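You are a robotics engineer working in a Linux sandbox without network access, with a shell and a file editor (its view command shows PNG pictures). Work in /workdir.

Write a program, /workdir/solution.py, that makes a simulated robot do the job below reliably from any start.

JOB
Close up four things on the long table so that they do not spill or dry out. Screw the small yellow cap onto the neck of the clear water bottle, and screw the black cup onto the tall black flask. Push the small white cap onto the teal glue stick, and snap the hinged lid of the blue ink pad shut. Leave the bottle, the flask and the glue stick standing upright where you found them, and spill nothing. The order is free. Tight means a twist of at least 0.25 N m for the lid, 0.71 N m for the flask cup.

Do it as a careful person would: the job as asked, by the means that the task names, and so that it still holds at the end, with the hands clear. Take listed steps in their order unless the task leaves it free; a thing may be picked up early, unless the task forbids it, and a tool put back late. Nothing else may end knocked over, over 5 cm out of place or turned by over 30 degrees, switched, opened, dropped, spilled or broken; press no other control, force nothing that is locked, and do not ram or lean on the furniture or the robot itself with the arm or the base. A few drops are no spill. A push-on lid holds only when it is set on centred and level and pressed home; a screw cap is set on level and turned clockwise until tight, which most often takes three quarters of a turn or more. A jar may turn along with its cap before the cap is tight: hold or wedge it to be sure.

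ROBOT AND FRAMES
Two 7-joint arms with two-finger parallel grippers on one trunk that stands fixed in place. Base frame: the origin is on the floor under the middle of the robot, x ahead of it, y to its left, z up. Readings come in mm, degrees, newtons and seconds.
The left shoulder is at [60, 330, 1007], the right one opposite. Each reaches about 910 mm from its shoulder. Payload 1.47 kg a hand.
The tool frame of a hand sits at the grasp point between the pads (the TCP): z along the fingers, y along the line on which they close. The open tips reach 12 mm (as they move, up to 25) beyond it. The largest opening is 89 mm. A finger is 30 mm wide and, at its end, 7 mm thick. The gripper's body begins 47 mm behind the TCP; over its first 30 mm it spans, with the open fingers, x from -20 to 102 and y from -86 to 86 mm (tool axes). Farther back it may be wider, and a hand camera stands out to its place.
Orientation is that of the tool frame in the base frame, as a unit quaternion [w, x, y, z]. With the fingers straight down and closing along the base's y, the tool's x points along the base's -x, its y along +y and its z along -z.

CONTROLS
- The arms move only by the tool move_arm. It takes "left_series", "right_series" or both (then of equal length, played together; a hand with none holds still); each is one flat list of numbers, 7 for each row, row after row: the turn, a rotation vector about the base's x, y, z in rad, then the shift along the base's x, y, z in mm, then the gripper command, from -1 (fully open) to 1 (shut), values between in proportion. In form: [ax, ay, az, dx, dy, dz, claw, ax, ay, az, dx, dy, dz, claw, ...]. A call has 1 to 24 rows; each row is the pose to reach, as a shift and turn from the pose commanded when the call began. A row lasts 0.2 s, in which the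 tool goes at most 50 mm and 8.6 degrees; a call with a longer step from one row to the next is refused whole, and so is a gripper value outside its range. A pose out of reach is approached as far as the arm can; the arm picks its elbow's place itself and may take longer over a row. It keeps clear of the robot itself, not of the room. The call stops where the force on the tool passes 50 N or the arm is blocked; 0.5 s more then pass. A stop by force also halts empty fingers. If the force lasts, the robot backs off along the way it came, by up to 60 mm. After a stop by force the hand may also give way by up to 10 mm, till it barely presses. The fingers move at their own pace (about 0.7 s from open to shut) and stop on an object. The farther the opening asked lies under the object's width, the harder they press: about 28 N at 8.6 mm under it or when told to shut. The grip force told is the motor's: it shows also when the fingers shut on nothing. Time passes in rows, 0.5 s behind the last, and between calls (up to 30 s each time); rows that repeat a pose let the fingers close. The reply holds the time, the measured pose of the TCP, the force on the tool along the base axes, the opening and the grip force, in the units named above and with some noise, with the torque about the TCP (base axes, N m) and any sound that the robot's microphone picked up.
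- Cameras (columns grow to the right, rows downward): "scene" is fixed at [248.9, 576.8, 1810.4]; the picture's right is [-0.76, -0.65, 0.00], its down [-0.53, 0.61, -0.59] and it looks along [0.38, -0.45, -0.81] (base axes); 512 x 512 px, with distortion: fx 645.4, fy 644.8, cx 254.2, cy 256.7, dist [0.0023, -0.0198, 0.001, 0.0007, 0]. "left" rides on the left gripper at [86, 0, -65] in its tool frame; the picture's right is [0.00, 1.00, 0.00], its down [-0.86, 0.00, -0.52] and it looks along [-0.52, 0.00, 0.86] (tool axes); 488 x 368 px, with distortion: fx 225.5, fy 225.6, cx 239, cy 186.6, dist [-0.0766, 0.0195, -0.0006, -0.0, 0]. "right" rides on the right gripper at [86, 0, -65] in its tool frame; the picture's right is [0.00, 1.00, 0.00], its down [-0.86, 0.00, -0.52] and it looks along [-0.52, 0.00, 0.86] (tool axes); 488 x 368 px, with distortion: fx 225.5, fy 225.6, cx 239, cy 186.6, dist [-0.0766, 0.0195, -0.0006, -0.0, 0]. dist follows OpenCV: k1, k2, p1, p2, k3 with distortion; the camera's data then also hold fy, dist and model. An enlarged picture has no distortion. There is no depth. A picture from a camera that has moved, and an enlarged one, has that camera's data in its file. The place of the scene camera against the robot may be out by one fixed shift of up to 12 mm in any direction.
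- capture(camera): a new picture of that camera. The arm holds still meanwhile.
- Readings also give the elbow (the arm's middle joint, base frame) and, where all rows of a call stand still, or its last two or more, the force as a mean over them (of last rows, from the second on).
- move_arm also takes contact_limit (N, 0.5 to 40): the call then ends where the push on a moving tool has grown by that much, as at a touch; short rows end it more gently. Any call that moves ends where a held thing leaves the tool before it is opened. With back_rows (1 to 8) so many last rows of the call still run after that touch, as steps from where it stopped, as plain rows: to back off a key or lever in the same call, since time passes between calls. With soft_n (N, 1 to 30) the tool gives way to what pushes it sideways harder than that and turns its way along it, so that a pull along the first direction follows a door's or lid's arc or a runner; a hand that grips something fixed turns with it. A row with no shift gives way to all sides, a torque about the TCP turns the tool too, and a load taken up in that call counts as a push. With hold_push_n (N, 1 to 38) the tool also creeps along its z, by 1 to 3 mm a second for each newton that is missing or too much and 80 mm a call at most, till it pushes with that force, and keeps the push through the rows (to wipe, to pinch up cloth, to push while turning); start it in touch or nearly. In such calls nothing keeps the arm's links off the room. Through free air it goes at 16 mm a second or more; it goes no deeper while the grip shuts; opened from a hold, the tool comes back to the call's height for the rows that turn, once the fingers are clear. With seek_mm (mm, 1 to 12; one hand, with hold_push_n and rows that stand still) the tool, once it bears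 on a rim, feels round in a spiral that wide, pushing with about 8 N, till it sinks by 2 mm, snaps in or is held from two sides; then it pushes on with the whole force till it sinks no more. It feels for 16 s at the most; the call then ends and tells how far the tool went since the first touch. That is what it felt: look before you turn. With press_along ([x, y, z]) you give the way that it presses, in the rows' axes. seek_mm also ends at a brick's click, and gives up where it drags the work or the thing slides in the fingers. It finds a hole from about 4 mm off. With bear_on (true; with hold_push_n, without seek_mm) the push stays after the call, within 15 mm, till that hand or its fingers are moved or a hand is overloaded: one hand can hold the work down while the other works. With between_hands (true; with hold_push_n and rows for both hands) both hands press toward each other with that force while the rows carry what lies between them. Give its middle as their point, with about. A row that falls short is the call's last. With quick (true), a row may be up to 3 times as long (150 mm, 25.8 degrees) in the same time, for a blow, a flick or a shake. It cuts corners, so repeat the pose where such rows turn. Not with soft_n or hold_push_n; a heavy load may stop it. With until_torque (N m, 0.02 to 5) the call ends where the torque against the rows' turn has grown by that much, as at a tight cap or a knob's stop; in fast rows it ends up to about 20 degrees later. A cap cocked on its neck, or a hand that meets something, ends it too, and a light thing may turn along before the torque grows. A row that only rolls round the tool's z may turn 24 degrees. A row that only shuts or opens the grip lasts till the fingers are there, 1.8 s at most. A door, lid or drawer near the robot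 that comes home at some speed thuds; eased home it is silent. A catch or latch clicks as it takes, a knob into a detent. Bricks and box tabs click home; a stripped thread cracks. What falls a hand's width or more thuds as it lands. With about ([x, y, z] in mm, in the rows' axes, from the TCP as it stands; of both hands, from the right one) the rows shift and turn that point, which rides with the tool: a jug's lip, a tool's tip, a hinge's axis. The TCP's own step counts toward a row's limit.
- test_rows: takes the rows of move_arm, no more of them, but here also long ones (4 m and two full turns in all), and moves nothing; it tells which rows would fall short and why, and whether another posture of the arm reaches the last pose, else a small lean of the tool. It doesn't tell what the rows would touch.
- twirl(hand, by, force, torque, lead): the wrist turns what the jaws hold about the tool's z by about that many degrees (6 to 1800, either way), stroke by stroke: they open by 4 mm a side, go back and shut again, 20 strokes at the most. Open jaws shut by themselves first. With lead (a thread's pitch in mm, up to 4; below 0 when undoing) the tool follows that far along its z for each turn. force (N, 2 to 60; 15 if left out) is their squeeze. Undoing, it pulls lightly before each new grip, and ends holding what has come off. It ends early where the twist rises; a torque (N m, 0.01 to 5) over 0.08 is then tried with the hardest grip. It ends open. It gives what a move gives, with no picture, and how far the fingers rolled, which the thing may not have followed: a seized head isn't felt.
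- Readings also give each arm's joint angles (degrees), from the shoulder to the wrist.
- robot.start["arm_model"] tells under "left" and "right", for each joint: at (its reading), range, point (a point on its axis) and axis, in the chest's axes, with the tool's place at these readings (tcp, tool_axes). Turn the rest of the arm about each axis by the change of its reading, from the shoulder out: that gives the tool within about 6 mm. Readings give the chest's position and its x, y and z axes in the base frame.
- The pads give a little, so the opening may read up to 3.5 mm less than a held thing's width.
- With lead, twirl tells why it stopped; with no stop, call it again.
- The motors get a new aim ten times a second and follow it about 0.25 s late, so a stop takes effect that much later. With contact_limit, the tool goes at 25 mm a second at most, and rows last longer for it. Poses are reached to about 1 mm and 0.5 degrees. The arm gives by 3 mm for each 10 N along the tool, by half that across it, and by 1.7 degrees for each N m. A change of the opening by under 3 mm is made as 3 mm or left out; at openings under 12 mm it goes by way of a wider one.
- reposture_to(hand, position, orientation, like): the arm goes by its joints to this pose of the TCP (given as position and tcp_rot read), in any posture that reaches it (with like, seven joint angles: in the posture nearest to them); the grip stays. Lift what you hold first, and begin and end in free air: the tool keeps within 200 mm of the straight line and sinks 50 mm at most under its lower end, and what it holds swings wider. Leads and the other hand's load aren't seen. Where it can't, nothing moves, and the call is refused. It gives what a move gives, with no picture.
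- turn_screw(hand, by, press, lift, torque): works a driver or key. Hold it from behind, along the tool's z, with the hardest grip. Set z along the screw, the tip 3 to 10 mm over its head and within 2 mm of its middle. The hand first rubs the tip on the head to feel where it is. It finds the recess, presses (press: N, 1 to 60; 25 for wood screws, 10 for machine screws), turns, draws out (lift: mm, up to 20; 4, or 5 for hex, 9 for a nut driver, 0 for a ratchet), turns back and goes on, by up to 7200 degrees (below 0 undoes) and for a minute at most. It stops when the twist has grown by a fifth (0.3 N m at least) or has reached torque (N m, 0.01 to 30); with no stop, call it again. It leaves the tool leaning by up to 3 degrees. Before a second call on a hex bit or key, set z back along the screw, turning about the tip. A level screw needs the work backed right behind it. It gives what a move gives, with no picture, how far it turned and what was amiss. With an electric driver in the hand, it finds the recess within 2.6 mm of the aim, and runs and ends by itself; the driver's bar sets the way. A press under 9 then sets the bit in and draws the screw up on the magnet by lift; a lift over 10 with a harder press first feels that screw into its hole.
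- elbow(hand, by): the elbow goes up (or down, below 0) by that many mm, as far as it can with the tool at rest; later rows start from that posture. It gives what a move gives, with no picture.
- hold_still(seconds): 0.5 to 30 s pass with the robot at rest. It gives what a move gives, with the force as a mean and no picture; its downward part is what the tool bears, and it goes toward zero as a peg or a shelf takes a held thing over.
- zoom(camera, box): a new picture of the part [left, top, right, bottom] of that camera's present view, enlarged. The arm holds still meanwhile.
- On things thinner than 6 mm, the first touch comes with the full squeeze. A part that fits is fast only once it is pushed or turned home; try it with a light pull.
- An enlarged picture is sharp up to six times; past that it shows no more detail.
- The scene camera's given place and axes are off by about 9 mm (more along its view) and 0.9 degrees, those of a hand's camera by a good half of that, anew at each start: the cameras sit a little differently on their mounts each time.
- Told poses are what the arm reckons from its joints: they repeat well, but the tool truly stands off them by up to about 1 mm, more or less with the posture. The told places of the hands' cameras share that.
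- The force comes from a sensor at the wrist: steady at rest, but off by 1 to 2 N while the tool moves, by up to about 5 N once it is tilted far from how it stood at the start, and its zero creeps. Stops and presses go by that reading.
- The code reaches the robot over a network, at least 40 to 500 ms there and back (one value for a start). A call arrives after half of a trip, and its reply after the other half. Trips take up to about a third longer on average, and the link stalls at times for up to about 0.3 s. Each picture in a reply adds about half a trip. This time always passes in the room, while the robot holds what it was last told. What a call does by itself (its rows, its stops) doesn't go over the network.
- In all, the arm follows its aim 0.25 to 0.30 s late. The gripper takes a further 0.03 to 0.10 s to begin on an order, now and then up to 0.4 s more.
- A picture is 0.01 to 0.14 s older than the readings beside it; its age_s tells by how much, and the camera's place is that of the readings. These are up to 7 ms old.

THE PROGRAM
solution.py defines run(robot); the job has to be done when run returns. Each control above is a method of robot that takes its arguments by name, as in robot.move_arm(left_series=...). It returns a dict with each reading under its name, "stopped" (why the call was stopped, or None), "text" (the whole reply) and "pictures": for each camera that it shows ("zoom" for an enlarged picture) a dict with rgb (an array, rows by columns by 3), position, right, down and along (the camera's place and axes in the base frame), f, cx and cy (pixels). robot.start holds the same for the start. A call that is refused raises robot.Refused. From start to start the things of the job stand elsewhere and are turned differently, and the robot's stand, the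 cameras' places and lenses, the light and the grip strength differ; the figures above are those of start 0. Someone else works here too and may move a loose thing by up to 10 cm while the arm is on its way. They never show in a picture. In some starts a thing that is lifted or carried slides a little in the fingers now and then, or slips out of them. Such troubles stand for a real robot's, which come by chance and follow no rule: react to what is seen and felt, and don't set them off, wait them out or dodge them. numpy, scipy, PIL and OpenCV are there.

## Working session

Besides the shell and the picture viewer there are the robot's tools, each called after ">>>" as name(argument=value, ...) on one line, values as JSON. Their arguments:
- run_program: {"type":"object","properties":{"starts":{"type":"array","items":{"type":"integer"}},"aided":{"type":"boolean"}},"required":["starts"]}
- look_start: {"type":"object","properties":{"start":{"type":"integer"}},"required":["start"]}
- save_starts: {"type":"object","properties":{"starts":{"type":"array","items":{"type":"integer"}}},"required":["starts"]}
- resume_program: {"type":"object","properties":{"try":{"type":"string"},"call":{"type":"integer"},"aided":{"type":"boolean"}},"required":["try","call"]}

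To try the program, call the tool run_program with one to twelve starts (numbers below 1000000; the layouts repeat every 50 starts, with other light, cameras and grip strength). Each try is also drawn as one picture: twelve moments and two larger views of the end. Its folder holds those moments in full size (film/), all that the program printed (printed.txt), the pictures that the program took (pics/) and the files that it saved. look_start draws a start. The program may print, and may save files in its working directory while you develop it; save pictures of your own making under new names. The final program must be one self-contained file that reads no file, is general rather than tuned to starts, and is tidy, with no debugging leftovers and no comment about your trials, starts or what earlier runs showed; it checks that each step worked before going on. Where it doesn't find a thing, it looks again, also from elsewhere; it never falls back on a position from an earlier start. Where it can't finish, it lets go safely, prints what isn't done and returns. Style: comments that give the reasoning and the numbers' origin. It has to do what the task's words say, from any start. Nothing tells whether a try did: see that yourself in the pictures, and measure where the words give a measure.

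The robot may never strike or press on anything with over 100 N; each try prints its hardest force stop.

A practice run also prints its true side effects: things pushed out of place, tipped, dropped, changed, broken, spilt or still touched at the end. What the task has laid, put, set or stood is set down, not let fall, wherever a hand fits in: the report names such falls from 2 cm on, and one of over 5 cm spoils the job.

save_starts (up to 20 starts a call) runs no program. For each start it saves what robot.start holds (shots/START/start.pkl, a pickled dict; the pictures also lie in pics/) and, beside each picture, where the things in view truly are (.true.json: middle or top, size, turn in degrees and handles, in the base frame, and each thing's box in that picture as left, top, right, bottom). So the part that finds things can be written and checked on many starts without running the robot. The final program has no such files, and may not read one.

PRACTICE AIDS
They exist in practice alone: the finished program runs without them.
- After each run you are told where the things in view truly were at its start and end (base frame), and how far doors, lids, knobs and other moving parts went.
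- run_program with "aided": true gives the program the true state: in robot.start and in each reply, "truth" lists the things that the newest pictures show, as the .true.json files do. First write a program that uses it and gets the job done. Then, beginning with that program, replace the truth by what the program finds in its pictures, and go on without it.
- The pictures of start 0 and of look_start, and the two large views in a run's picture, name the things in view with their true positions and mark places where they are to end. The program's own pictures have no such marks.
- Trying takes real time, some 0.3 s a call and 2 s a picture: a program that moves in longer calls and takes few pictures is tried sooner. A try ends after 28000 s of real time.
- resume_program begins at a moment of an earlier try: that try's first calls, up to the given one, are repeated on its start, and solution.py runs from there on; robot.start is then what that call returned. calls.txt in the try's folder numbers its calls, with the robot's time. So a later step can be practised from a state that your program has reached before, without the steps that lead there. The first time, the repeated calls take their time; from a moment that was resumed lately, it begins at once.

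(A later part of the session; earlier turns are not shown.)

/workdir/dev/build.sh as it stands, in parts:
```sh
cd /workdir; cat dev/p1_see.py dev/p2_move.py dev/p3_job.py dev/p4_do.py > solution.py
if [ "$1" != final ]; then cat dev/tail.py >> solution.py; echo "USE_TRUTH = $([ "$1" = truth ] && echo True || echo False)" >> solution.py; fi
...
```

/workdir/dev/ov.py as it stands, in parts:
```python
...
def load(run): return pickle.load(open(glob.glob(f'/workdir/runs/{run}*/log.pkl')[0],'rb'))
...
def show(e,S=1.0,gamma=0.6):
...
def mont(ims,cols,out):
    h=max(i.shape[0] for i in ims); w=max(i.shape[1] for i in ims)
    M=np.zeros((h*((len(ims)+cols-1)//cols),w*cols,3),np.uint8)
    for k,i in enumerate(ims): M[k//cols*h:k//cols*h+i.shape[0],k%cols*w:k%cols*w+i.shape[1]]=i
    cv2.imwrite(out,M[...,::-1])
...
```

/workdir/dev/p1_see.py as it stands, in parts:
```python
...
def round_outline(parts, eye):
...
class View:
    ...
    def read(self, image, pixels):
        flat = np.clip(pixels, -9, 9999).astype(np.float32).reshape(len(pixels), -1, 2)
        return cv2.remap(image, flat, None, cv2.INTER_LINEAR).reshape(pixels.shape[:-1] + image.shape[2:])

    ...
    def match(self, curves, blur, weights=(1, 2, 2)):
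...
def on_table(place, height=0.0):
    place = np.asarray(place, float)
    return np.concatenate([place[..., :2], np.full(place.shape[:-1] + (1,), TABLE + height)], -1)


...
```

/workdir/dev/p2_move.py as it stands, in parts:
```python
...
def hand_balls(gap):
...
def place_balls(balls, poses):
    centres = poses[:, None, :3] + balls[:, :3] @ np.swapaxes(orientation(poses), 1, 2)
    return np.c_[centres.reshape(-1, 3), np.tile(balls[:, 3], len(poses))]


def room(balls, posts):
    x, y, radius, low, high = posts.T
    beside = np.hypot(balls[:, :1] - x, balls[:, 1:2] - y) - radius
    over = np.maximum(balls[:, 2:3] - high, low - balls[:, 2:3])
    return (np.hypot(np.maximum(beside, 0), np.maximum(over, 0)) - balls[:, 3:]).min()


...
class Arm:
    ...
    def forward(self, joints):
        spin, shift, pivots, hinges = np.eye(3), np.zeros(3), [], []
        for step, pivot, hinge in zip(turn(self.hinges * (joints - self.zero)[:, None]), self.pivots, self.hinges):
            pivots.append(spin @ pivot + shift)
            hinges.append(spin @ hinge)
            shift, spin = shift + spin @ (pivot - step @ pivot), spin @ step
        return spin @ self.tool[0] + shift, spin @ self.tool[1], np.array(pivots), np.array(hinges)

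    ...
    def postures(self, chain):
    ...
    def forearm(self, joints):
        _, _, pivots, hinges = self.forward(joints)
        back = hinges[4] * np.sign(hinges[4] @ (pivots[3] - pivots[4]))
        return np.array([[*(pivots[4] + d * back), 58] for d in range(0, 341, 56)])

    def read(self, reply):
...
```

```bash
cd /workdir; for s in 4 12; do echo == $s; cut -c1-170 runs/020_start$s/printed.txt | grep -v '^ *$'; done
```

```text
== 4
cal left [1.3, 0.2, 2.6] [ 0.03 -0.04 -0.75] 0.54
cal right [0.3, -1.3, -3.4] [-0.26  0.17 -0.67] 0.56
#8 t24 survey pad 0.68[624, -108] bottle 0.24(2) flask 0.38(4) glue 0.70(2) yellow 0.79[600, 370] cup 0.39[580, -448] white 0.62[580, 110]
STEP pad Plan cost 0 r[21.5, 0.0, 0.0] n12
  #13 r locate pad q0.33 moved[-2.2, -1.3, 0.4] err[1.8, 0.7] sag[0.8, 0.7, -0.5]
  #22 move_arm stopped=stopped in row 9 (right hand): the force on the tool changed by as much as was asked; the commanded pose now lies on the row's line, as far along a
  #22 touch True at[599.5, -109.5, 760.2] F[0.0, -0.1, 0.1]
  #29 press True at[598.7, -109.5, 762.8] F[0.0, -0.2, -0.1]
  #31 r locate shut pad q0.57 moved[2.1, 0.5, 0.2] err[1.9, 0.2] sag[0.6, 0.6, -0.6]
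#37 t84 survey pad 0.62(1) bottle 0.22(2) flask 0.14(5) glue 0.65(0) yellow 0.78[600, 368] cup 0.23(2) white 0.62(2)
STEP glue Fetch cost 0 l[-22.9, 0.0, 0.0] l[-31.8, 0.0, 0.0] n0
  #42 l locate white q0.79 moved[0.5, -0.5, 0.0] err[0.5, -0.5] sag[0.9, -1.0, -0.9]
  #45 grip white gap 24.5 f27.3 F[-0.3, 0.1, -0.2]
  #46 in_hand white q0.53 foot[0.5, -0.0, 33.1] d[-0.1, 0.0, 0.2, 0.5] ([-0.3, -0.5, 17.8], 0)
  #53 l locate glue q0.80 moved[0.6, -2.6, 0.0] err[0.6, -0.6] sag[0.9, -1.3, -1.4]
  #54 in_hand white q0.45 foot[0.5, -0.0, 33.1] d[-0.1, -0.0, 0.7, 4.6] ([-0.5, -0.1, 18.0], 0)
  #59 touch True at[604.8, -9.6, 822.3] F[-0.3, 0.1, 0.9]
  #62 move_arm stopped=None heard=snap
  #63 press True at[604.8, -9.1, 822.9] F[-0.3, 0.0, -0.4]
  #66 l locate capped glue q0.78 moved[4.6, -2.4, 0.0] err[0.4, -0.5] sag[1.4, -1.0, -1.4]
#72 t147 survey pad 0.58(1) bottle 0.23(2) flask 0.14(4) glue 0.59(1) yellow 0.78(2) cup 0.24(2)
STEP bottle Plan cost 133 l[-13.2, 20.0, 0.0] n8
  #77 l locate bottle top q0.69 moved[0.2, -2.5, 0.0] err[0.2, -0.5] sag[1.1, -1.3, -0.5]
  #80 grip bottle gap 26.9 f27.3 F[-0.9, 0.1, 0.0]
  #83 touch True at[580.2, 139.6, 930.4] F[-0.2, -0.2, -2.0]
#90 t184 survey pad 0.58(1) bottle 0.32(1) flask 0.14(1) glue 0.59(1) yellow 0.78(2) cup 0.24(4)
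STEP bottle Screw cost 123 r[57.1, 75.0, 180.0] l[4.2, 0.0, 0.0] l[-80.1, 0.0, 0.0] l[-20.1, 0.0, 0.0] n0
  #96 r locate bottle q0.34 moved[10.6, 8.9, 0.0] err[8.8, 9.4] sag[0.7, 0.1, -0.4]
  #99 grip bottle gap 63.3 f27.8 F[-0.8, 0.7, 0.2]
  #104 l locate yellow q0.83 moved[0.3, -0.8, 0.0] err[0.3, -0.8] sag[1.1, -0.9, -1.0]
  #107 grip yellow gap 31.5 f28.2 F[0.2, -0.1, 0.1]
  #108 in_hand yellow q0.75 foot[-0.3, 0.0, 27.0] d[-0.4, -0.0, 0.1, -0.9] ([-0.8, -1.1, 19.7], 0)
  #116 l locate bottle top q0.76 moved[-6.5, -10.6, 0.0] err[1.3, -1.1] sag[1.0, -1.6, -1.3]
  #117 in_hand yellow q0.71 foot[-0.3, 0.0, 27.0] d[-0.5, 0.0, 0.2, -1.2] ([-1.8, 0.8, 19.8], 1)
  #122 touch True at[585.0, 137.2, 953.2] F[-0.2, 0.1, 0.5]
  #130 grip yellow gap 31.1 f27.5 F[-0.3, -0.4, 0.0]
  #131 stroke 120->120 push5 z951.8 T0.01 F[-2.0, 0.9, 5.3] j7 42
  #132 stroke 120->120 push5 z950.5 T0.02 F[-0.2, 0.6, 5.1] j7 -75
  #133 stroke 85->10 push5 z950.4 T-0.15 F[-0.9, 0.3, 0.3] j7 -84
  #134 stroke 9->8 push5 z950.4 T0.29 F[-0.9, -0.2, 5.1] j7 -92
  #135 stroke 4->4 push5 z950.3 T0.37 F[-1.7, 0.3, 5.1] j7 -96
  #136 stroke 2->2 push5 z950.3 T0.39 F[-0.8, -0.3, 4.3] j7 -97
The yellow cap is on the water bottle, tight with 0.39 N m.
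#149 t309 survey pad 0.58(1) bottle 0.39(1) flask 0.14(5) glue 0.59(1) cup 0.20(2)
STEP bottle Plan cost 10 l[-13.4, 20.0, 0.0] n8
  #154 l locate capped bottle top q0.78 moved[-1.7, 0.5, 0.0] err[0.6, -0.7] sag[0.9, -1.2, -1.2]
  #157 grip bottle gap 31.1 f27.4 F[-0.5, -0.3, -0.1]
  #160 touch True at[732.2, 169.2, 935.6] F[-0.3, 0.3, -2.3]
#167 t346 survey pad 0.58(1) bottle 0.26(1) flask 0.13(2) glue 0.59(1) cup 0.20(2)
STEP flask Plan cost 83 r[3.4, 20.0, 0.0] n8
  #172 r locate flask top q0.67 moved[-2.4, -2.1, 0.0] err[0.6, -0.1] sag[1.0, 0.4, 0.0]
  #176 grip flask gap 56.0 f27.9 F[-0.4, 0.5, -0.2]
  #179 touch True at[579.8, -280.0, 950.4] F[-0.1, 0.2, -5.1]
#186 t387 survey pad 0.58(2) bottle 0.26(1) flask 0.13(2) glue 0.59(1) cup 0.18(4)
STEP flask Screw cost 73 l[-34.6, 75.0, 180.0] r[-12.8, 0.0, 0.0] r[5.5, 0.0, 0.0] r[5.5, 0.0, 0.0] n0
  #192 l locate flask q0.37 moved[14.3, -11.1, 0.0] err[13.2, -11.6] sag[1.3, -1.1, -1.5]
Trouble: stopped in row 9 (left hand): the force on the tool changed by as much as was asked; the commanded pose now lies on the row's line, as far along as the tool got
#207 t434 survey pad 0.58(1) bottle 0.26(1) flask 0.12(2) glue 0.59(1) cup 0.19(2) pad 0.72(1) bottle 0.56(1) flask 0.31(1) glue 0.60(1) cup 0.37(2)
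STEP flask Screw cost 81 l[-64.4, 75.0, 180.0] r[-12.8, 0.0, 0.0] r[-34.5, 0.0, 0.0] r[5.5, 0.0, 0.0] n0
  #212 l locate flask q0.42 moved[-0.3, -2.4, 0.0] err[0.7, -2.4] sag[0.9, -1.4, -1.4]
  #215 grip flask gap 73.5 f27.8 F[-2.0, -1.3, 1.9]
  #220 r locate cup q0.37 moved[0.9, -1.3, 0.0] err[0.9, -0.3] sag[0.7, 0.2, -0.2]
  #225 grip cup gap 72.1 f27.5 F[-0.3, -0.3, -0.1]
  #226 in_hand cup q0.45 foot[-0.3, 0.0, 54.6] d[-0.4, 0.1, -0.5, -0.1] ([-1.5, -0.0, 20.5], 0)
  #233 r locate flask top q0.63 moved[0.2, 2.9, 0.0] err[0.9, 0.5] sag[0.8, 0.2, -0.5]
  #234 in_hand cup q0.53 foot[-0.3, 0.0, 54.6] d[-0.5, 0.2, -0.6, -0.1] ([-1.8, 0.9, 20.5], 1)
  #240 touch True at[582.5, -280.1, 976.9] F[-0.3, -1.2, -0.1]
  #250 grip cup gap 72.1 f28.0 F[0.0, -1.1, -0.5]
  #251 stroke 120->120 push5 z976.9 T0.05 F[-3.2, -1.7, 5.2] j7 -43
  #252 stroke 120->120 push5 z975.4 T0.03 F[-3.9, 0.1, 5.3] j7 75
  #253 stroke 85->85 push5 z974.6 T-0.03 F[-1.8, -0.4, 5.8] j7 160
  #254 stroke 10->10 push5 z974.5 T0.09 F[-0.5, -1.4, 5.7] j7 169
  #265 grip cup gap 72.4 f28.1 F[0.8, -0.6, -0.2]
  #266 stroke 120->5 push5 z974.5 T-0.50 F[-0.5, -0.6, 0.0] j7 -156
  #267 stroke 5->3 push5 z974.4 T0.57 F[-2.3, -0.9, 4.8] j7 -153
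  #268 stroke 4->4 push5 z974.5 T0.61 F[-2.3, -0.2, 4.6] j7 -149
  #269 stroke 4->4 push5 z974.5 T0.57 F[-1.3, -0.6, 4.2] j7 -145
  #270 stroke 4->4 push10 z974.4 T0.94 F[-3.7, -1.5, 10.6] j7 -141
The black cup is on the flask, tight with 0.95 N m.
#283 t602 survey pad 0.58(1) bottle 0.25(1) flask 0.13(1) glue 0.59(1)
STEP flask Plan cost 16 r[3.2, 32.0, 0.0] n8
  #288 r locate capped flask top q0.60 moved[-0.9, 1.0, 0.0] err[1.1, 0.4] sag[0.9, 0.2, 0.0]
  #291 grip flask gap 73.1 f28.0 F[-0.3, 0.0, 2.6]
  #294 touch True at[806.3, -287.7, 962.8] F[-0.6, 0.5, -4.9]
#301 t638 survey pad 0.59(1) bottle 0.25(1) flask 0.16(4) glue 0.59(1)
All four are closed and in their places.
cpu 45
== 12
cal left [4.9, 3.4, -3.1] [-0.02 -0.13 -0.12] 0.46
cal right [4.3, 4.5, -7.3] [ 0.11 -0.33 -0.2 ] 0.58
#8 t21 survey pad 0.63[622, -8] bottle 0.33(2) flask 0.34(3) glue 0.71(2) yellow 0.78[600, 474] cup 0.53[580, -360] white 0.65[580, 212]
STEP glue Fetch cost 0 l[-12.8, 0.0, 0.0] l[-34.4, 0.0, 0.0] n0
  #13 l locate white q0.77 moved[-0.6, -1.9, 0.0] err[-0.6, 0.1] sag[-0.6, 0.6, -0.9]
  #16 grip white gap 24.4 f26.8 F[0.1, 0.1, -0.1]
  #17 in_hand white q0.46 foot[0.2, -0.0, 33.2] d[0.4, 0.4, -0.0, 0.4] ([0.6, 0.9, 18.0], 0)
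  #24 l locate glue q0.80 moved[-1.7, -1.6, 0.0] err[-0.7, 0.4] sag[-0.3, 0.7, -1.0]
  #25 in_hand white q0.42 foot[0.2, -0.0, 33.2] d[0.3, 0.4, 0.0, 0.3] ([0.6, 0.3, 18.3], 1)
  #30 touch True at[534.8, 2.5, 822.5] F[-0.3, 0.2, 0.6]
  #33 move_arm stopped=None heard=snap
  #34 press True at[534.8, 2.9, 822.9] F[-0.2, 0.3, -0.5]
  #37 l locate capped glue q0.74 moved[1.2, -0.3, 0.0] err[-1.1, 0.6] sag[-0.2, 0.6, -0.6]
#43 t76 survey pad 0.59(2) bottle 0.33(2) flask 0.22(0) glue 0.63(1) yellow 0.42(2) cup 0.38(2)
STEP bottle Plan cost 138 l[-16.8, 20.0, 0.0] n8
  #48 l locate bottle top q0.63 moved[-1.5, -1.7, 0.0] err[-0.5, 0.3] sag[0.1, 0.8, -0.6]
  #51 grip bottle gap 27.2 f27.2 F[0.2, 0.5, 0.3]
  #54 touch True at[559.6, 160.0, 930.2] F[0.1, 0.3, -2.3]
#61 t114 survey pad 0.56(4) bottle 0.35(1) flask 0.24(3) glue 0.62(1) yellow 0.42(0) cup 0.38(2)
STEP bottle Screw cost 128 r[29.4, 75.0, 180.0] l[14.9, 0.0, 0.0] l[-118.8, 0.0, 0.0] l[-18.8, 0.0, 0.0] n0
  #67 r locate bottle q0.38 moved[11.2, 2.7, 0.0] err[10.0, 3.7] sag[0.2, 0.1, -0.6]
  #70 grip bottle gap 62.4 f26.9 F[-3.2, 0.3, -0.2]
  #75 l locate yellow q0.84 moved[0.2, -4.1, 0.0] err[0.2, -0.1] sag[-0.2, 0.6, -0.8]
  #78 grip yellow gap 31.2 f27.1 F[0.3, 0.3, -0.1]
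  #79 in_hand yellow q0.72 foot[0.3, 0.0, 27.3] d[-0.9, 0.3, 0.3, -1.6] ([-0.5, 0.9, 20.1], 0)
  #88 l locate bottle top q0.72 moved[-9.6, -4.5, 0.0] err[-0.5, 1.2] sag[-0.8, 0.7, -0.8]
  #89 in_hand yellow q0.70 foot[0.3, 0.0, 27.3] d[-1.4, 0.3, 0.8, -2.5] ([-0.0, -1.2, 20.5], 0)
  #94 touch True at[561.4, 158.1, 953.6] F[-0.3, 0.0, 0.4]
  #104 grip yellow gap 31.2 f27.2 F[-0.2, 0.4, 0.2]
  #105 stroke 120->120 push5 z951.6 T0.04 F[-1.7, 1.1, 5.2] j7 42
  #106 stroke 120->120 push5 z950.2 T0.02 F[-1.8, 1.2, 6.0] j7 -76
  #107 stroke 85->9 push5 z950.0 T-0.16 F[0.3, 0.9, 0.3] j7 -85
  #108 stroke 8->7 push5 z949.9 T0.29 F[-1.1, 0.2, 5.1] j7 -92
  #109 stroke 4->4 push5 z949.9 T0.31 F[-0.4, -0.1, 4.9] j7 -96
  #110 stroke 3->3 push5 z949.8 T0.38 F[-1.1, 0.4, 5.2] j7 -99
  #111 stroke 2->2 push5 z949.8 T0.40 F[-1.3, 0.6, 5.3] j7 -101
The yellow cap is on the water bottle, tight with 0.40 N m.
#124 t228 survey pad 0.50(2) bottle 0.40(2) flask 0.23(3) glue 0.62(1) cup 0.39(2)
STEP bottle Plan cost 10 l[-17.0, 20.0, 0.0] n8
  #129 l locate capped bottle top q0.80 moved[-0.4, 0.0, 0.0] err[-1.0, 0.2] sag[-0.3, 0.8, -1.0]
  #132 grip bottle gap 31.2 f26.4 F[0.3, 0.6, 0.1]
  #135 touch True at[754.5, 117.8, 935.5] F[0.0, -0.2, -1.9]
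#142 t263 survey pad 0.59(4) bottle 0.36(3) flask 0.23(3) glue 0.63(1) cup 0.38(2)
STEP flask Plan cost 86 r[23.4, 20.0, 0.0] n10
  #147 r locate flask top q0.58 moved[-2.0, -2.5, 0.0] err[0.0, -0.5] sag[0.3, -0.2, -0.2]
  #150 grip flask gap 56.4 f27.0 F[0.0, 0.2, -0.5]
  #155 touch True at[600.4, -179.4, 962.3] F[-0.3, 0.0, -7.3]
#162 t299 survey pad 0.52(3) bottle 0.34(3) flask 0.34(1) glue 0.62(2) cup 0.35(2)
STEP flask Screw cost 76 l[-28.3, 75.0, 180.0] r[-3.3, 0.0, 0.0] r[15.5, 0.0, 0.0] r[15.5, 0.0, 0.0] n0
  #167 l locate flask q0.42 moved[4.3, -0.1, 0.0] err[3.5, -0.8] sag[0.0, 0.7, -1.2]
  #171 grip flask gap 74.0 f26.2 F[-0.3, 0.0, 0.5]
  #176 r locate cup q0.46 moved[0.6, -3.6, 0.0] err[0.6, -0.6] sag[-0.0, -0.5, -0.5]
  #179 grip cup gap 73.6 f26.8 F[0.6, 0.0, 0.0]
  #180 in_hand cup q0.54 foot[-0.1, -0.0, 55.2] d[0.6, -0.0, -1.0, 0.5] ([-0.7, -1.0, 22.2], 0)
  #187 r locate flask top q0.62 moved[-4.1, 1.0, 0.0] err[0.4, 0.1] sag[-0.0, -0.0, -0.2]
  #188 in_hand cup q0.51 foot[-0.1, -0.0, 55.2] d[0.4, -0.2, -0.9, 0.1] ([0.3, -0.4, 22.1], 0)
  #192 touch True at[600.6, -179.2, 978.7] F[0.8, 0.2, 0.4]
  #201 grip cup gap 72.8 f27.2 F[0.3, 0.0, 2.2]
  #202 stroke 120->120 push5 z977.6 T0.07 F[-1.0, -0.5, 5.2] j7 -42
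  #203 stroke 120->120 push5 z976.3 T0.08 F[-0.5, 0.4, 4.7] j7 75
  #204 stroke 85->85 push5 z975.2 T0.08 F[-1.8, 0.1, 5.7] j7 158
  #205 stroke 9->9 push5 z975.1 T0.18 F[-0.5, -0.1, 5.2] j7 167
  #217 grip cup gap 73.2 f26.4 F[0.5, 0.2, -0.1]
  #218 stroke 120->5 push5 z975.1 T-0.51 F[1.6, 1.0, -0.1] j7 -154
  #219 stroke 5->3 push5 z974.9 T0.56 F[-1.0, -0.4, 4.9] j7 -151
  #220 stroke 5->4 push5 z974.9 T0.71 F[-1.6, -0.8, 5.9] j7 -147
  #221 stroke 3->3 push5 z974.8 T0.90 F[-0.5, -0.7, 5.2] j7 -144
  #222 stroke 2->2 push5 z974.8 T0.94 F[-0.3, -0.3, 4.1] j7 -142
The black cup is on the flask, tight with 0.93 N m.
#235 t438 survey pad 0.48(3) bottle 0.34(3) flask 0.39(4) glue 0.62(1)
STEP pad Plan cost 77 r[59.8, 18.0, -90.0] n12
  #240 r locate pad q0.45 moved[-1.7, -3.2, 0.3] err[0.3, -1.2] sag[-0.1, -0.2, -0.2]
  #244 move_arm stopped=stopped in row 3 (right hand): the arm was blocked (forearm on something outside); the commanded pose is now the measured one heard=None
Trouble: stopped in row 3 (right hand): the arm was blocked (forearm on something outside); the commanded pose is now the measured one
#250 t465 survey pad 0.48(3) bottle 0.36(3) flask 0.38(1) glue 0.62(1)
STEP pad Plan cost 73 r[59.6, 0.0, 0.0] n12
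  #255 r locate pad q0.44 moved[0.2, 0.8, -0.0] err[0.5, -0.4] sag[-0.3, -0.0, -0.3]
  #264 move_arm stopped=stopped in row 9 (right hand): the force on the tool changed by as much as was asked; the commanded pose now lies on the row's line, as far along 
  #264 touch True at[598.3, -51.3, 760.6] F[1.2, 0.5, 0.9]
  #271 press True at[597.7, -52.1, 762.1] F[0.9, 0.5, 0.1]
  #273 r locate shut pad q0.70 moved[0.4, 0.7, -0.4] err[-0.1, 0.3] sag[-0.1, 0.1, -0.4]
#279 t513 survey pad 0.63(1) bottle 0.35(3) flask 0.39(2) glue 0.62(1)
STEP flask Plan cost 11 r[23.3, 20.0, 0.0] n10
  #284 r locate capped flask top q0.50 moved[0.5, 0.1, 0.0] err[0.9, 0.3] sag[0.0, 0.0, -0.2]
  #288 grip flask gap 73.2 f26.9 F[0.4, -0.5, 2.6]
  #293 touch True at[732.4, -39.6, 962.5] F[0.0, 0.1, -4.9]
#300 t545 survey pad 0.66(1) bottle 0.36(2) flask 0.33(1) glue 0.61(1)
All four are closed and in their places.
cpu 59
```

```bash
cd /workdir; cat > /tmp/a.py <<'EOF'
exec(open('/workdir/dev/ov.py').read().split("if __name__")[0])
ims=[]
for r,ns in (('020_start4',(95,191,212,46,54)),('020_start12',(66,167,25)),('020_start24',())):
    for e in load(r):
        if e['n'] in ns or (r[-2:]=='24' and e['tag'] and e['tag'][0]=='locate' and e['tag'][2]=='bottle'): ims.append(show(e))
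mont(ims,3,'/tmp/o.png')
EOF
python /tmp/a.py; grep -n "locate bottle q\|locate flask q\|Trouble\|tight with\|STEP" runs/020_start24/printed.txt | cut -c1-150
```

```text
4:STEP pad Plan cost 11 r[35.2, 0.0, 0.0] n12
9:Trouble: the lid of the ink pad stopped 5 mm from shut
11:STEP pad Plan cost 17 l[-24.8, 0.0, 0.0] n12
17:STEP glue Fetch cost 0 l[-39.4, 0.0, 0.0] l[-20.9, 0.0, 0.0] n0
28:STEP bottle Screw cost 123 r[62.8, 75.0, 180.0] l[7.9, 0.0, 0.0] l[-74.6, 0.0, 0.0] l[-14.6, 0.0, 0.0] n0
29:  #103 r locate bottle q0.39 moved[5.4, 8.9, 0.0] err[4.4, 8.9] sag[0.1, -0.7, -0.4]
47:The yellow cap is on the water bottle, tight with 0.41 N m.
49:STEP flask Screw cost 84 l[-83.0, 75.0, 180.0] r[-24.7, 0.0, 0.0] r[54.5, 0.0, 0.0] r[14.5, 0.0, 0.0] n0
50:  #173 l locate flask q0.43 moved[-0.4, -2.3, 0.0] err[-0.4, -2.3] sag[-1.2, -1.0, -1.4]
69:The black cup is on the flask, tight with 0.98 N m.
```

View /tmp/o.png

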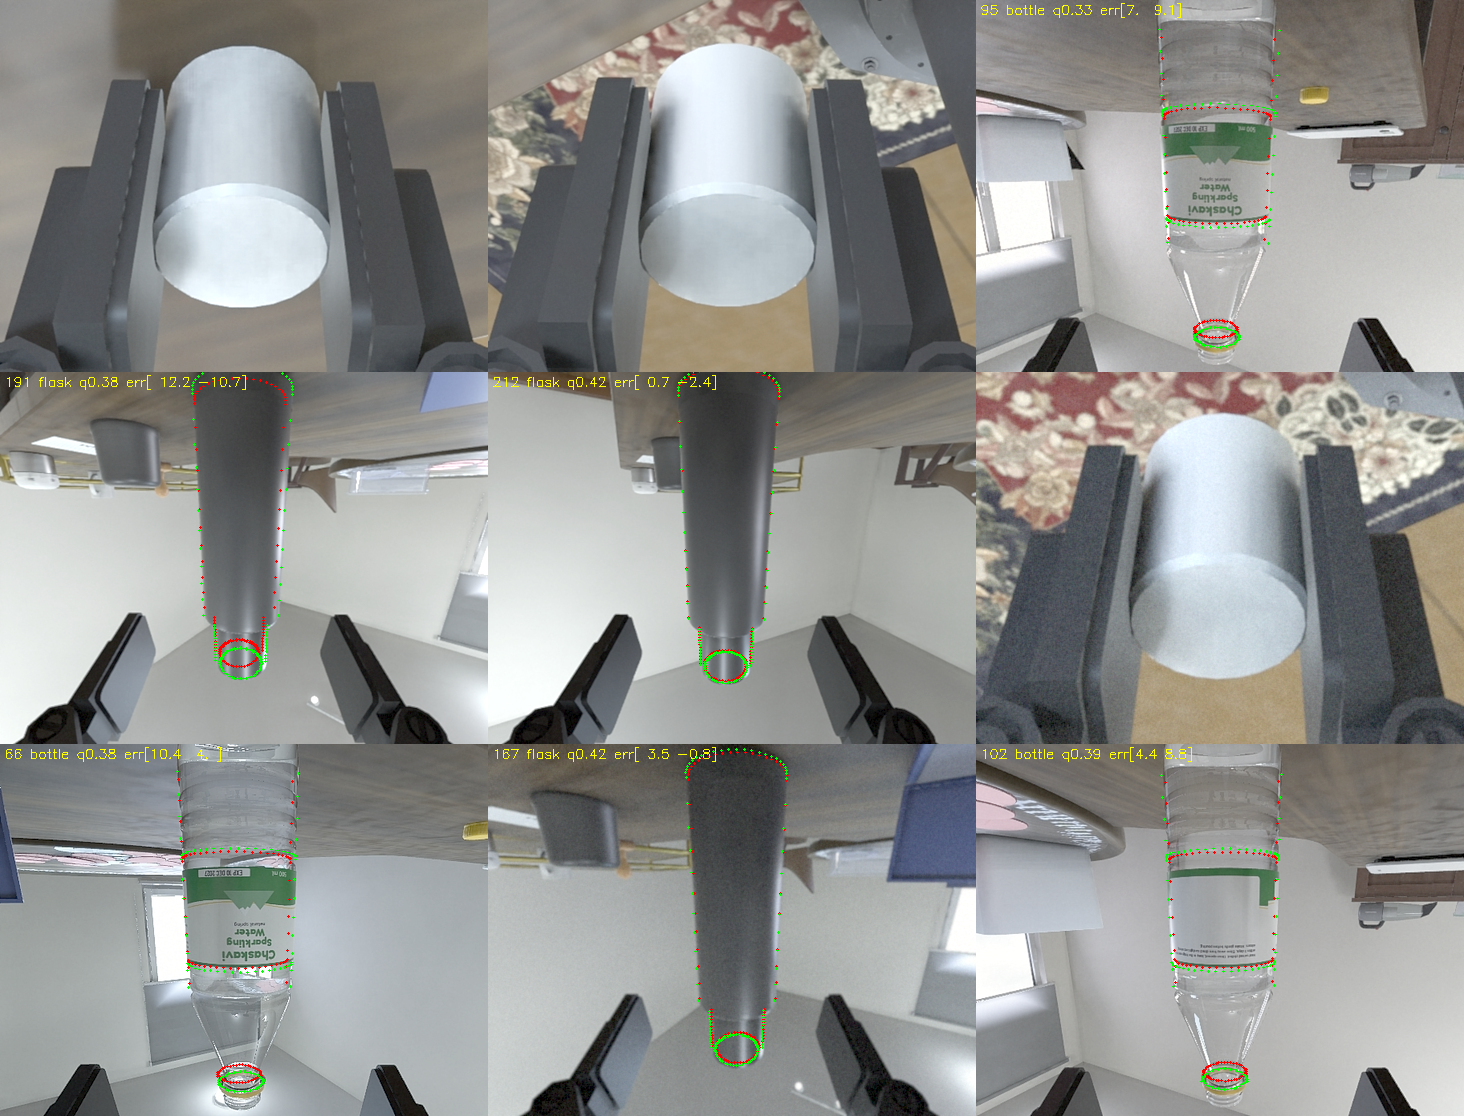

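```bash
cd /workdir; sed -n 3,16p runs/020_start24/printed.txt | cut -c1-200; sed -n 236,246p runs/020_start12/calls.txt; ls runs/020_start12/film runs/020_start12/pics | tr '\n' ' '; cat > /tmp/a.py <<'EOF'
exec(open('/workdir/dev/ov.py').read().split("if __name__")[0])
from scipy.optimize import minimize
for name,M in dict(bottle=[("side",31.5,15,40),("side",31.5,62,51),("foot",31.5,62),("foot",31.5,113),("foot",15.9,197),("foot",15.9,201),("foot",32,128),("foot",12.5,213)],flask=[("side",38,4,186),("side",27.4,204,44),("foot",27,253),("foot",38,1),("foot",38,192)]).items():
    E=[e for r in ('015','020_start4','020_start12','020_start24') for e in load(r) if e['tag'] and e['tag'][0]=='locate' and e['tag'][2]==name]
    V=[(View(e['pic'],e['mount'] if True else 0),on_table(e['true'][name]['centre'])[None]) for e in E]
    for p in M:
        def f(val,i):
            pp=list(p); pp[i]=val; return np.mean([v.match(t[:,None,None]+round_outline([pp],v.eye-t),0.9)[0] for v,t in V])
        i=1 if p[0]=='side' else 2; xs=p[i]+np.arange(-3,3.1,.5)*(1 if i==1 else 2)
        print(name,p,' '.join(f"{x:.1f}:{f(x,i):.2f}" for x in xs))
EOF
python /tmp/a.py
```

```text
#8 t21 survey pad 0.63[372, -110] bottle 0.36(1) flask 0.44(0) glue 0.71(1) yellow 0.81[348, 370] cup 0.48[330, -454] white 0.78(2)
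STEP pad Plan cost 11 r[35.2, 0.0, 0.0] n12
  #13 r locate pad q0.40 moved[-1.1, -0.2, -0.2] err[0.9, -0.2] sag[0.6, -0.5, -0.5]
  #22 move_arm stopped=stopped in row 9 (right hand): the force on the tool changed by as much as was asked; the commanded pose now lies on the row's line, as far along as t heard=thud
  #22 touch True at[348.0, -87.2, 759.9] F[0.6, -0.4, 0.5]
  #27 press True at[348.2, -87.5, 767.5] F[0.1, 0.4, 0.1]
Trouble: the lid of the ink pad stopped 5 mm from shut
#33 t66 survey pad 0.41(6) bottle 0.19(1) flask 0.15(0) glue 0.60(1) yellow 0.43[348, 368] cup 0.19(2) white 0.62(2)
STEP pad Plan cost 17 l[-24.8, 0.0, 0.0] n12
  #39 l locate pad q0.27 moved[-13.2, -0.5, 0.3] err[-14.2, -1.8] sag[-1.0, -0.5, -0.9]
  #48 touch True at[334.7, -88.6, 759.6] F[0.2, -1.2, 0.5]
  #54 press True at[335.0, -88.7, 764.0] F[-0.2, -0.5, -0.5]
  #57 l locate shut pad q0.71 moved[14.7, -0.5, 0.4] err[-0.5, -0.3] sag[-1.2, -0.4, -1.2]
#63 t114 survey pad 0.67(1) bottle 0.18(2) flask 0.16(0) glue 0.60(3) yellow 0.43[348, 368] cup 0.18(1) white 0.61(2)
236 444.8 s reposture_to
237 446.6 s move_arm
238 446.7 s test_rows
239 448.9 s move_arm
240 449.0 s zoom
241 450.8 s move_arm
242 453.6 s move_arm
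243 455.1 s move_arm
244 456.2 s move_arm
245 458.0 s move_arm
246 460.4 s move_arm
runs/020_start12/film: 00_0s.png 01_35s.png 02_60s.png 03_87s.png 04_112s.png 05_144s.png 06_184s.png 07_236s.png 08_305s.png 09_361s.png 10_451s.png 11_545s.png  runs/020_start12/pics: 000_left.json 000_left.png 000_right.json 000_right.png 000_scene.json 000_scene.png 002_left.json 002_left.png 005_right.json 005_right.png 009_left.json 009_left.png 010_right.json 010_right.png 016_zoom.json 016_zoom.png 021_zoom.json 021_zoom.png 030_zoom.json 030_zoom.png 031_zoom.json 031_zoom.png 046_zoom.json 046_zoom.png 052_left.json 052_left.png 053_right.json 053_right.png 059_zoom.json 059_zoom.png 075_left.json 075_left.png 076_right.json 076_right.png 082_zoom.json 082_zoom.png 083_zoom.json 083_zoom.png 093_zoom.json 093_zoom.png 098_zoom.json 098_zoom.png 107_zoom.json 107_zoom.png 108_zoom.json 108_zoom.png 109_zoom.json 109_zoom.png 149_left.json 149_left.png 150_right.json 150_right.png 156_zoom.json 156_zoom.png 169_left.json 169_left.png 170_right.json 170_right.png 176_zoom.json 176_zoom.png 191_left.json 191_left.png 192_right.json 192_right.png 198_zoom.json 198_zoom.png 208_zoom.json 208_zoom.png 212_zoom.json 212_zoom.png 220_zoom.json 220_zoom.png 221_zoom.json 221_zoom.png 271_left.json 271_left.png 272_right.json 272_right.png 277_zoom.json 277_zoom.png 287_left.json 287_left.png 288_right.json 288_right.png 294_zoom.json 294_zoom.png 313_zoom.json 313_zoom.png 318_left.json 318_left.png 319_right.json 319_right.png 324_zoom.json 324_zoom.png 340_left.json 340_left.png 341_right.json 341_right.png bottle ('side', 31.5, 15, 40) 28.5:0.06 29.0:0.10 29.5:0.10 30.0:0.15 30.5:0.20 31.0:0.24 31.5:0.20 32.0:0.13 32.5:0.11 33.0:0.04 33.5:-0.03 34.0:-0.08 34.5:-0.11
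bottle ('side', 31.5, 62, 51) 28.5:-0.02 29.0:0.04 29.5:0.12 30.0:0.20 30.5:0.22 31.0:0.23 31.5:0.34 32.0:0.44 32.5:0.45 33.0:0.36 33.5:0.25 34.0:0.14 34.5:0.07
bottle ('foot', 31.5, 62) 56.0:0.15 57.0:0.17 58.0:0.19 59.0:0.23 60.0:0.12 61.0:0.11 62.0:0.15 63.0:0.53 64.0:0.43 65.0:0.22 66.0:0.02 67.0:0.30 68.0:0.23
bottle ('foot', 31.5, 113) 107.0:0.06 108.0:0.15 109.0:0.10 110.0:0.19 111.0:0.51 112.0:0.45 113.0:0.55 114.0:0.27 115.0:0.01 116.0:-0.03 117.0:-0.01 118.0:0.06 119.0:0.12
bottle ('foot', 15.9, 197) 191.0:0.05 192.0:0.05 193.0:0.15 194.0:0.26 195.0:0.20 196.0:0.33 197.0:0.54 198.0:0.66 199.0:0.45 200.0:0.35 201.0:0.61 202.0:0.59 203.0:0.33
bottle ('foot', 15.9, 201) 195.0:0.20 196.0:0.33 197.0:0.54 198.0:0.66 199.0:0.45 200.0:0.35 201.0:0.61 202.0:0.59 203.0:0.33 204.0:0.15 205.0:0.23 206.0:0.20 207.0:0.15
bottle ('foot', 32, 128) 122.0:0.06 123.0:0.05 124.0:0.04 125.0:0.05 126.0:0.11 127.0:0.24 128.0:0.30 129.0:0.25 130.0:0.25 131.0:0.14 132.0:0.14 133.0:0.16 134.0:0.08
bottle ('foot', 12.5, 213) 207.0:0.22 208.0:0.31 209.0:0.20 210.0:0.21 211.0:0.18 212.0:0.32 213.0:0.49 214.0:0.30 215.0:0.10 216.0:0.06 217.0:0.07 218.0:0.02 219.0:0.00
flask ('side', 38, 4, 186) 35.0:0.30 35.5:0.36 36.0:0.44 36.5:0.53 37.0:0.59 37.5:0.58 38.0:0.53 38.5:0.42 39.0:0.29 39.5:0.16 40.0:0.05 40.5:-0.02 41.0:-0.05
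flask ('side', 27.4, 204, 44) 24.4:0.43 24.9:0.45 25.4:0.45 25.9:0.45 26.4:0.44 26.9:0.42 27.4:0.40 27.9:0.36 28.4:0.31 28.9:0.24 29.4:0.16 29.9:0.09 30.4:0.05
flask ('foot', 27, 253) 247.0:-0.04 248.0:0.04 249.0:0.17 250.0:0.30 251.0:0.39 252.0:0.40 253.0:0.34 254.0:0.24 255.0:0.15 256.0:0.10 257.0:0.07 258.0:0.04 259.0:0.03
flask ('foot', 38, 1) -5.0:0.03 -4.0:0.04 -3.0:0.05 -2.0:0.07 -1.0:0.07 0.0:0.07 1.0:0.08 2.0:0.10 3.0:0.09 4.0:0.06 5.0:0.02 6.0:0.00 7.0:0.02
flask ('foot', 38, 192) 186.0:0.06 187.0:0.12 188.0:0.20 189.0:0.26 190.0:0.25 191.0:0.19 192.0:0.07 193.0:-0.06 194.0:-0.12 195.0:-0.13 196.0:-0.15 197.0:-0.16 198.0:-0.17
```

View /workdir/runs/020_start12/film.png

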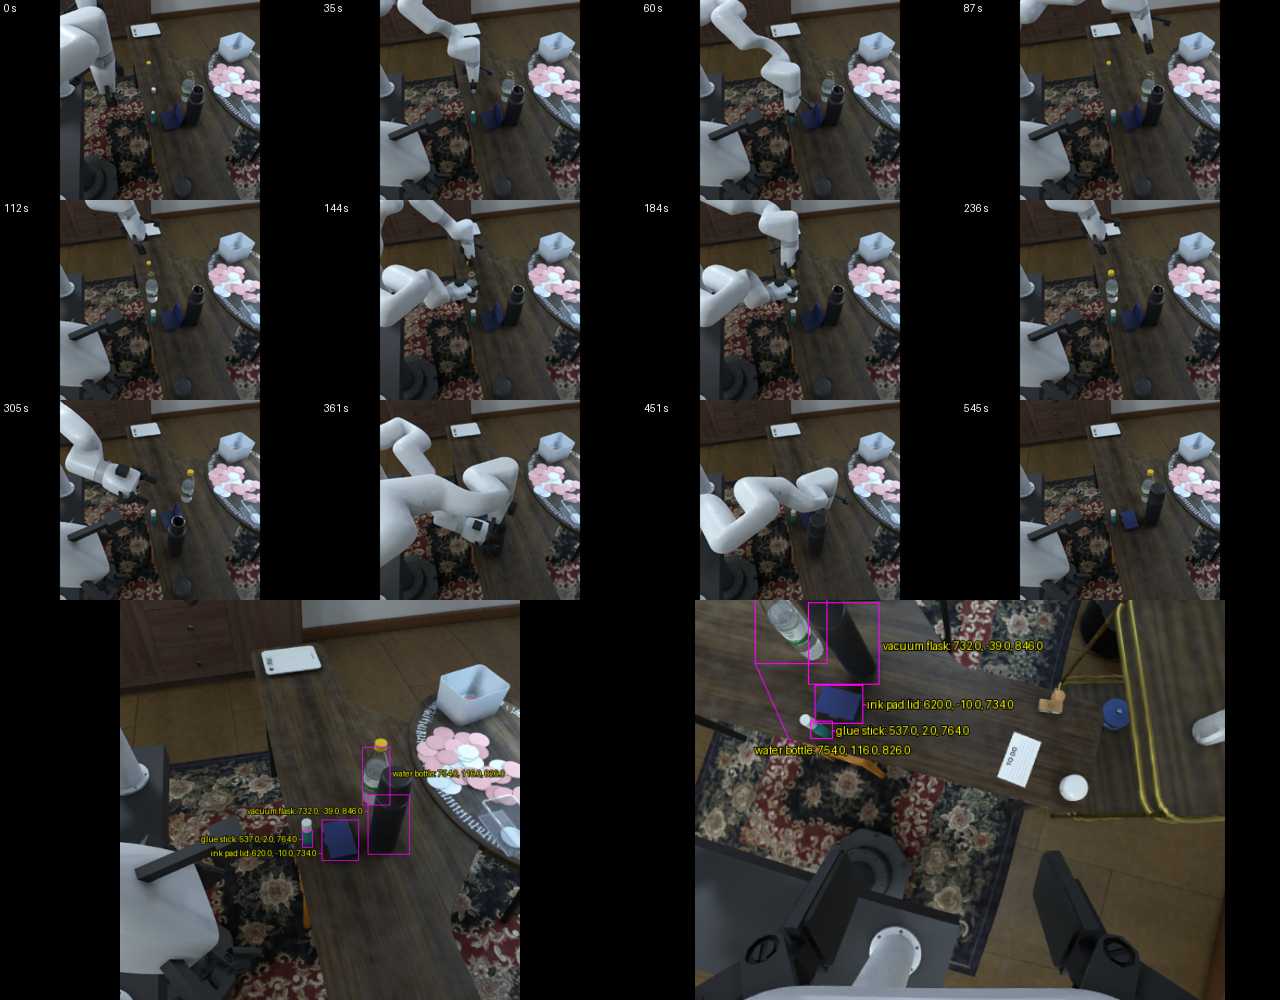

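```bash
cd /workdir; cat > solution.py <<'EOF'
import pickle
def run(robot):
    r = robot.hold_still(seconds=0.5)
    p = robot.capture(camera="scene")["pictures"]["scene"]
    pickle.dump((r, p), open("arm.pkl", "wb"))
    print(r["right_joint angles"], r["right_position"], r["right_elbow"])
EOF
```

```text
(no output)
```

>>> resume_program(try="020_start12", call=244, aided=true)

```text
start 12: the program ran to its end; ended at 457 s after 2 calls; force stops 0; side effects: flask was pushed out of place; flask/cap is still touched; picture: runs/021_start12/film.png
truly, at the start (base frame, mm): water bottle middle [755.0, 118.0, 826.0], turned -72.0 degrees; vacuum flask middle [732.0, -40.0, 846.0], turned -41.0 degrees; glue stick middle [535.0, 2.0, 764.0], turned -120.0 degrees; ink pad lid middle [667.0, -10.0, 764.0], turned to 100.0 degrees (shut 0.0, open 174.0)
truly, at the end (base frame, mm): water bottle middle [754.0, 116.0, 826.0], turned -74.0 degrees; vacuum flask middle [602.0, -177.0, 847.0], turned -41.0 degrees; glue stick middle [537.0, 2.0, 764.0], turned -118.0 degrees; ink pad lid middle [667.0, -10.0, 764.0], turned to 100.0 degrees (shut 0.0, open 174.0); ink pad middle [620.0, -10.0, 725.0], turned -90.0 degrees; lid middle [754.0, 116.0, 930.0], turned -127.0 degrees; glue stick cap middle [537.0, 2.0, 803.0], turned -110.0 degrees; flask cup middle [603.0, -175.0, 953.0], turned -61.0 degrees; card disc middle [968.0, 132.0, 723.0], turned -92.0 degrees; card disc middle [993.0, 107.0, 721.0], turned 92.0 degrees; card disc middle [982.0, 187.0, 722.0], turned 109.0 degrees; card disc middle [1026.0, 156.0, 722.0], turned -165.0 degrees; card disc middle [1040.0, 131.0, 725.0], turned 95.0 degrees; card disc middle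 [980.0, 238.0, 721.0], turned 78.0 degrees; purple-seal clip box middle [1067.0, -86.0, 754.0], turned -84.0 degrees; card disc middle [988.0, 267.0, 723.0], turned 19.0 degrees
truly, parts that move: ink pad lid turns from 0 (shut) to 174 (open) degrees: 100 at the start, 100 to 100 on the way, 100 at the end; kitchen scale tare button slides from 0 (shut) to 2 (open) mm: -0 at the start, -0 to -0 on the way, -0 at the end; dial turns from 0 (shut) to 355 (open) degrees: 0 at the start, 0 to 0 on the way, 0 at the end
[25.7, 51.7, -0.9, 70.1, 15.9, 43.3, 45.1] [711.5, 8.4, 817.5] [297.1, -216.8, 1148.0]
```

```bash
cd /workdir; cat > /tmp/a.py <<'EOF'
import pickle
src=''.join(open(f'/workdir/dev/{p}.py').read() for p in ('p1_see','p2_move','p3_job')); exec(src)
class R: start=pickle.load(open('/workdir/shots/12/start.pkl','rb'))
r,p=pickle.load(open('/workdir/runs/021_start12/arm.pkl','rb'))
arm=Arm(R,'right'); q=np.array(r['right_joint angles']); tcp,ax,piv,hin=arm.forward(q)
print(tcp.round(),piv.round(),hin.round(2),sep='\n')
F=arm.forearm(q); posts=np.array([[600,-180,38,720,985.]]); print('room',[round(room(b[None],posts)) for b in F])
print(arm.postures([np.array([711.5,8.4,817.5,59.8,18,-90])]))
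S=3; im=cv2.resize(p['rgb'],None,fx=S,fy=S,interpolation=cv2.INTER_CUBIC); im=((im/255.)**0.7*255).astype(np.uint8)
A=np.array([p['right'],p['down'],p['along']]).T
def pr(x): l=(x-p['position'])@A; return (int(S*(p['cx']+p['f']*l[0]/l[2])),int(S*(p['cy']+p['f']*l[1]/l[2]))),S*p['f']/l[2]
for b in F: c,k=pr(b[:3]); cv2.circle(im,c,int(k*b[3]),(255,0,0),1)
for b in place_balls(hand_balls(0),np.array([[711.5,8.4,817.5,59.8,18,-90]]))[-6:]: c,k=pr(b[:3]); cv2.circle(im,c,int(k*b[3]),(0,255,0),1)
for i in (3,4,5,6): cv2.line(im,pr(piv[i])[0],pr(piv[i]+80*hin[i])[0],(0,0,255),2); cv2.putText(im,str(i+1),pr(piv[i]+80*hin[i])[0],0,0.8,(0,0,255),2)
cv2.imwrite('/tmp/o.png',im[400:1400,0:1300,::-1])
EOF
python /tmp/a.py
```

```text
[712.   8. 817.]
[[  60. -330. 1007.]
 [  60. -330. 1007.]
 [ 267. -230. 1189.]
 [ 297. -217. 1147.]
 [ 598.  -77. 1033.]
 [ 598.  -77. 1033.]
 [ 686.  -33.  959.]]
[[ 0.    0.    1.  ]
 [-0.43  0.9   0.  ]
 [ 0.71  0.34  0.62]
 [-0.42  0.91 -0.01]
 [ 0.77  0.36 -0.53]
 [-0.28  0.93  0.22]
 [ 0.17  0.27 -0.95]]
room [22, 38, 70, 111, 158, 208, 259]
[array([27.2413481 , 52.48697079, -3.37382096, 68.27122274, 17.91679599,
       45.59865865, 44.66132778])]
```

View /tmp/o.png

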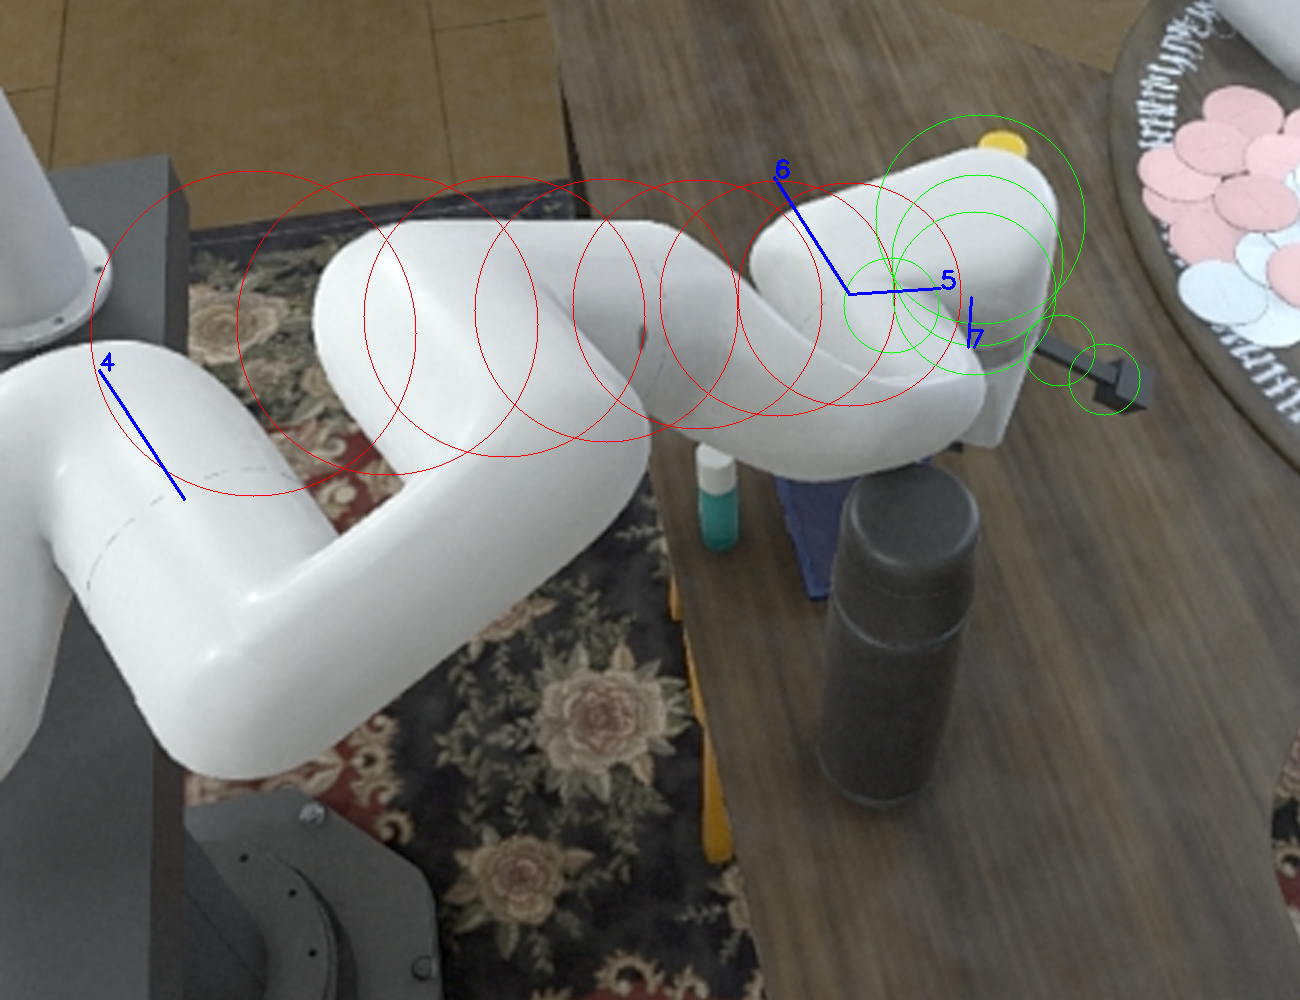

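```bash
cd /workdir; python - <<'EOF'
p='dev/p2_move.py'; s=open(p).read()
s=s.replace('''        return np.array([[*(pivots[4] + d * back), 58] for d in range(0, 341, 56)])
''','''        straight = [[*(pivots[4] + d * back), 52] for d in range(0, 341, 56)]
        bent = [[*(pivots[4] + d * back - aside * hinges[5]), 44] for d, aside in ((0, 62), (50, 62), (100, 42))]
        return np.array(straight + bent)
''')
open(p,'w').write(s)
EOF
cat > /tmp/a.py <<'EOF'
import pickle
src=''.join(open(f'/workdir/dev/{p}.py').read() for p in ('p1_see','p2_move','p3_job')); exec(src)
exec('def mont'+open('/workdir/dev/ov.py').read().split('def mont')[1].split('if __name')[0])
ims=[]
for s in range(50):
    class R: start=pickle.load(open(f'/workdir/shots/{s}/start.pkl','rb'))
    p=R.start['pictures']['scene']; arm=Arm(R,'left'); F=arm.forearm(arm.joints)
    A=np.array([p['right'],p['down'],p['along']]).T
    def pr(x): l=(x-p['position'])@A; return (int((p['cx']+p['f']*l[0]/l[2])),int((p['cy']+p['f']*l[1]/l[2]))),p['f']/l[2]
    c=np.array([pr(b[:3])[0] for b in F[[0,1,7,8]]])
    if (c<20).any() or (c>490).any(): continue
    im=p['rgb'].copy()
    for i,b in enumerate(F): c,k=pr(b[:3]); cv2.circle(im,c,int(k*b[3]),(255,0,0) if i<7 else (0,255,0),1)
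    ims.append(im)
print(len(ims)); mont(ims[:3],3,'/tmp/o.png')
EOF
python /tmp/a.py
```

```text
5
```

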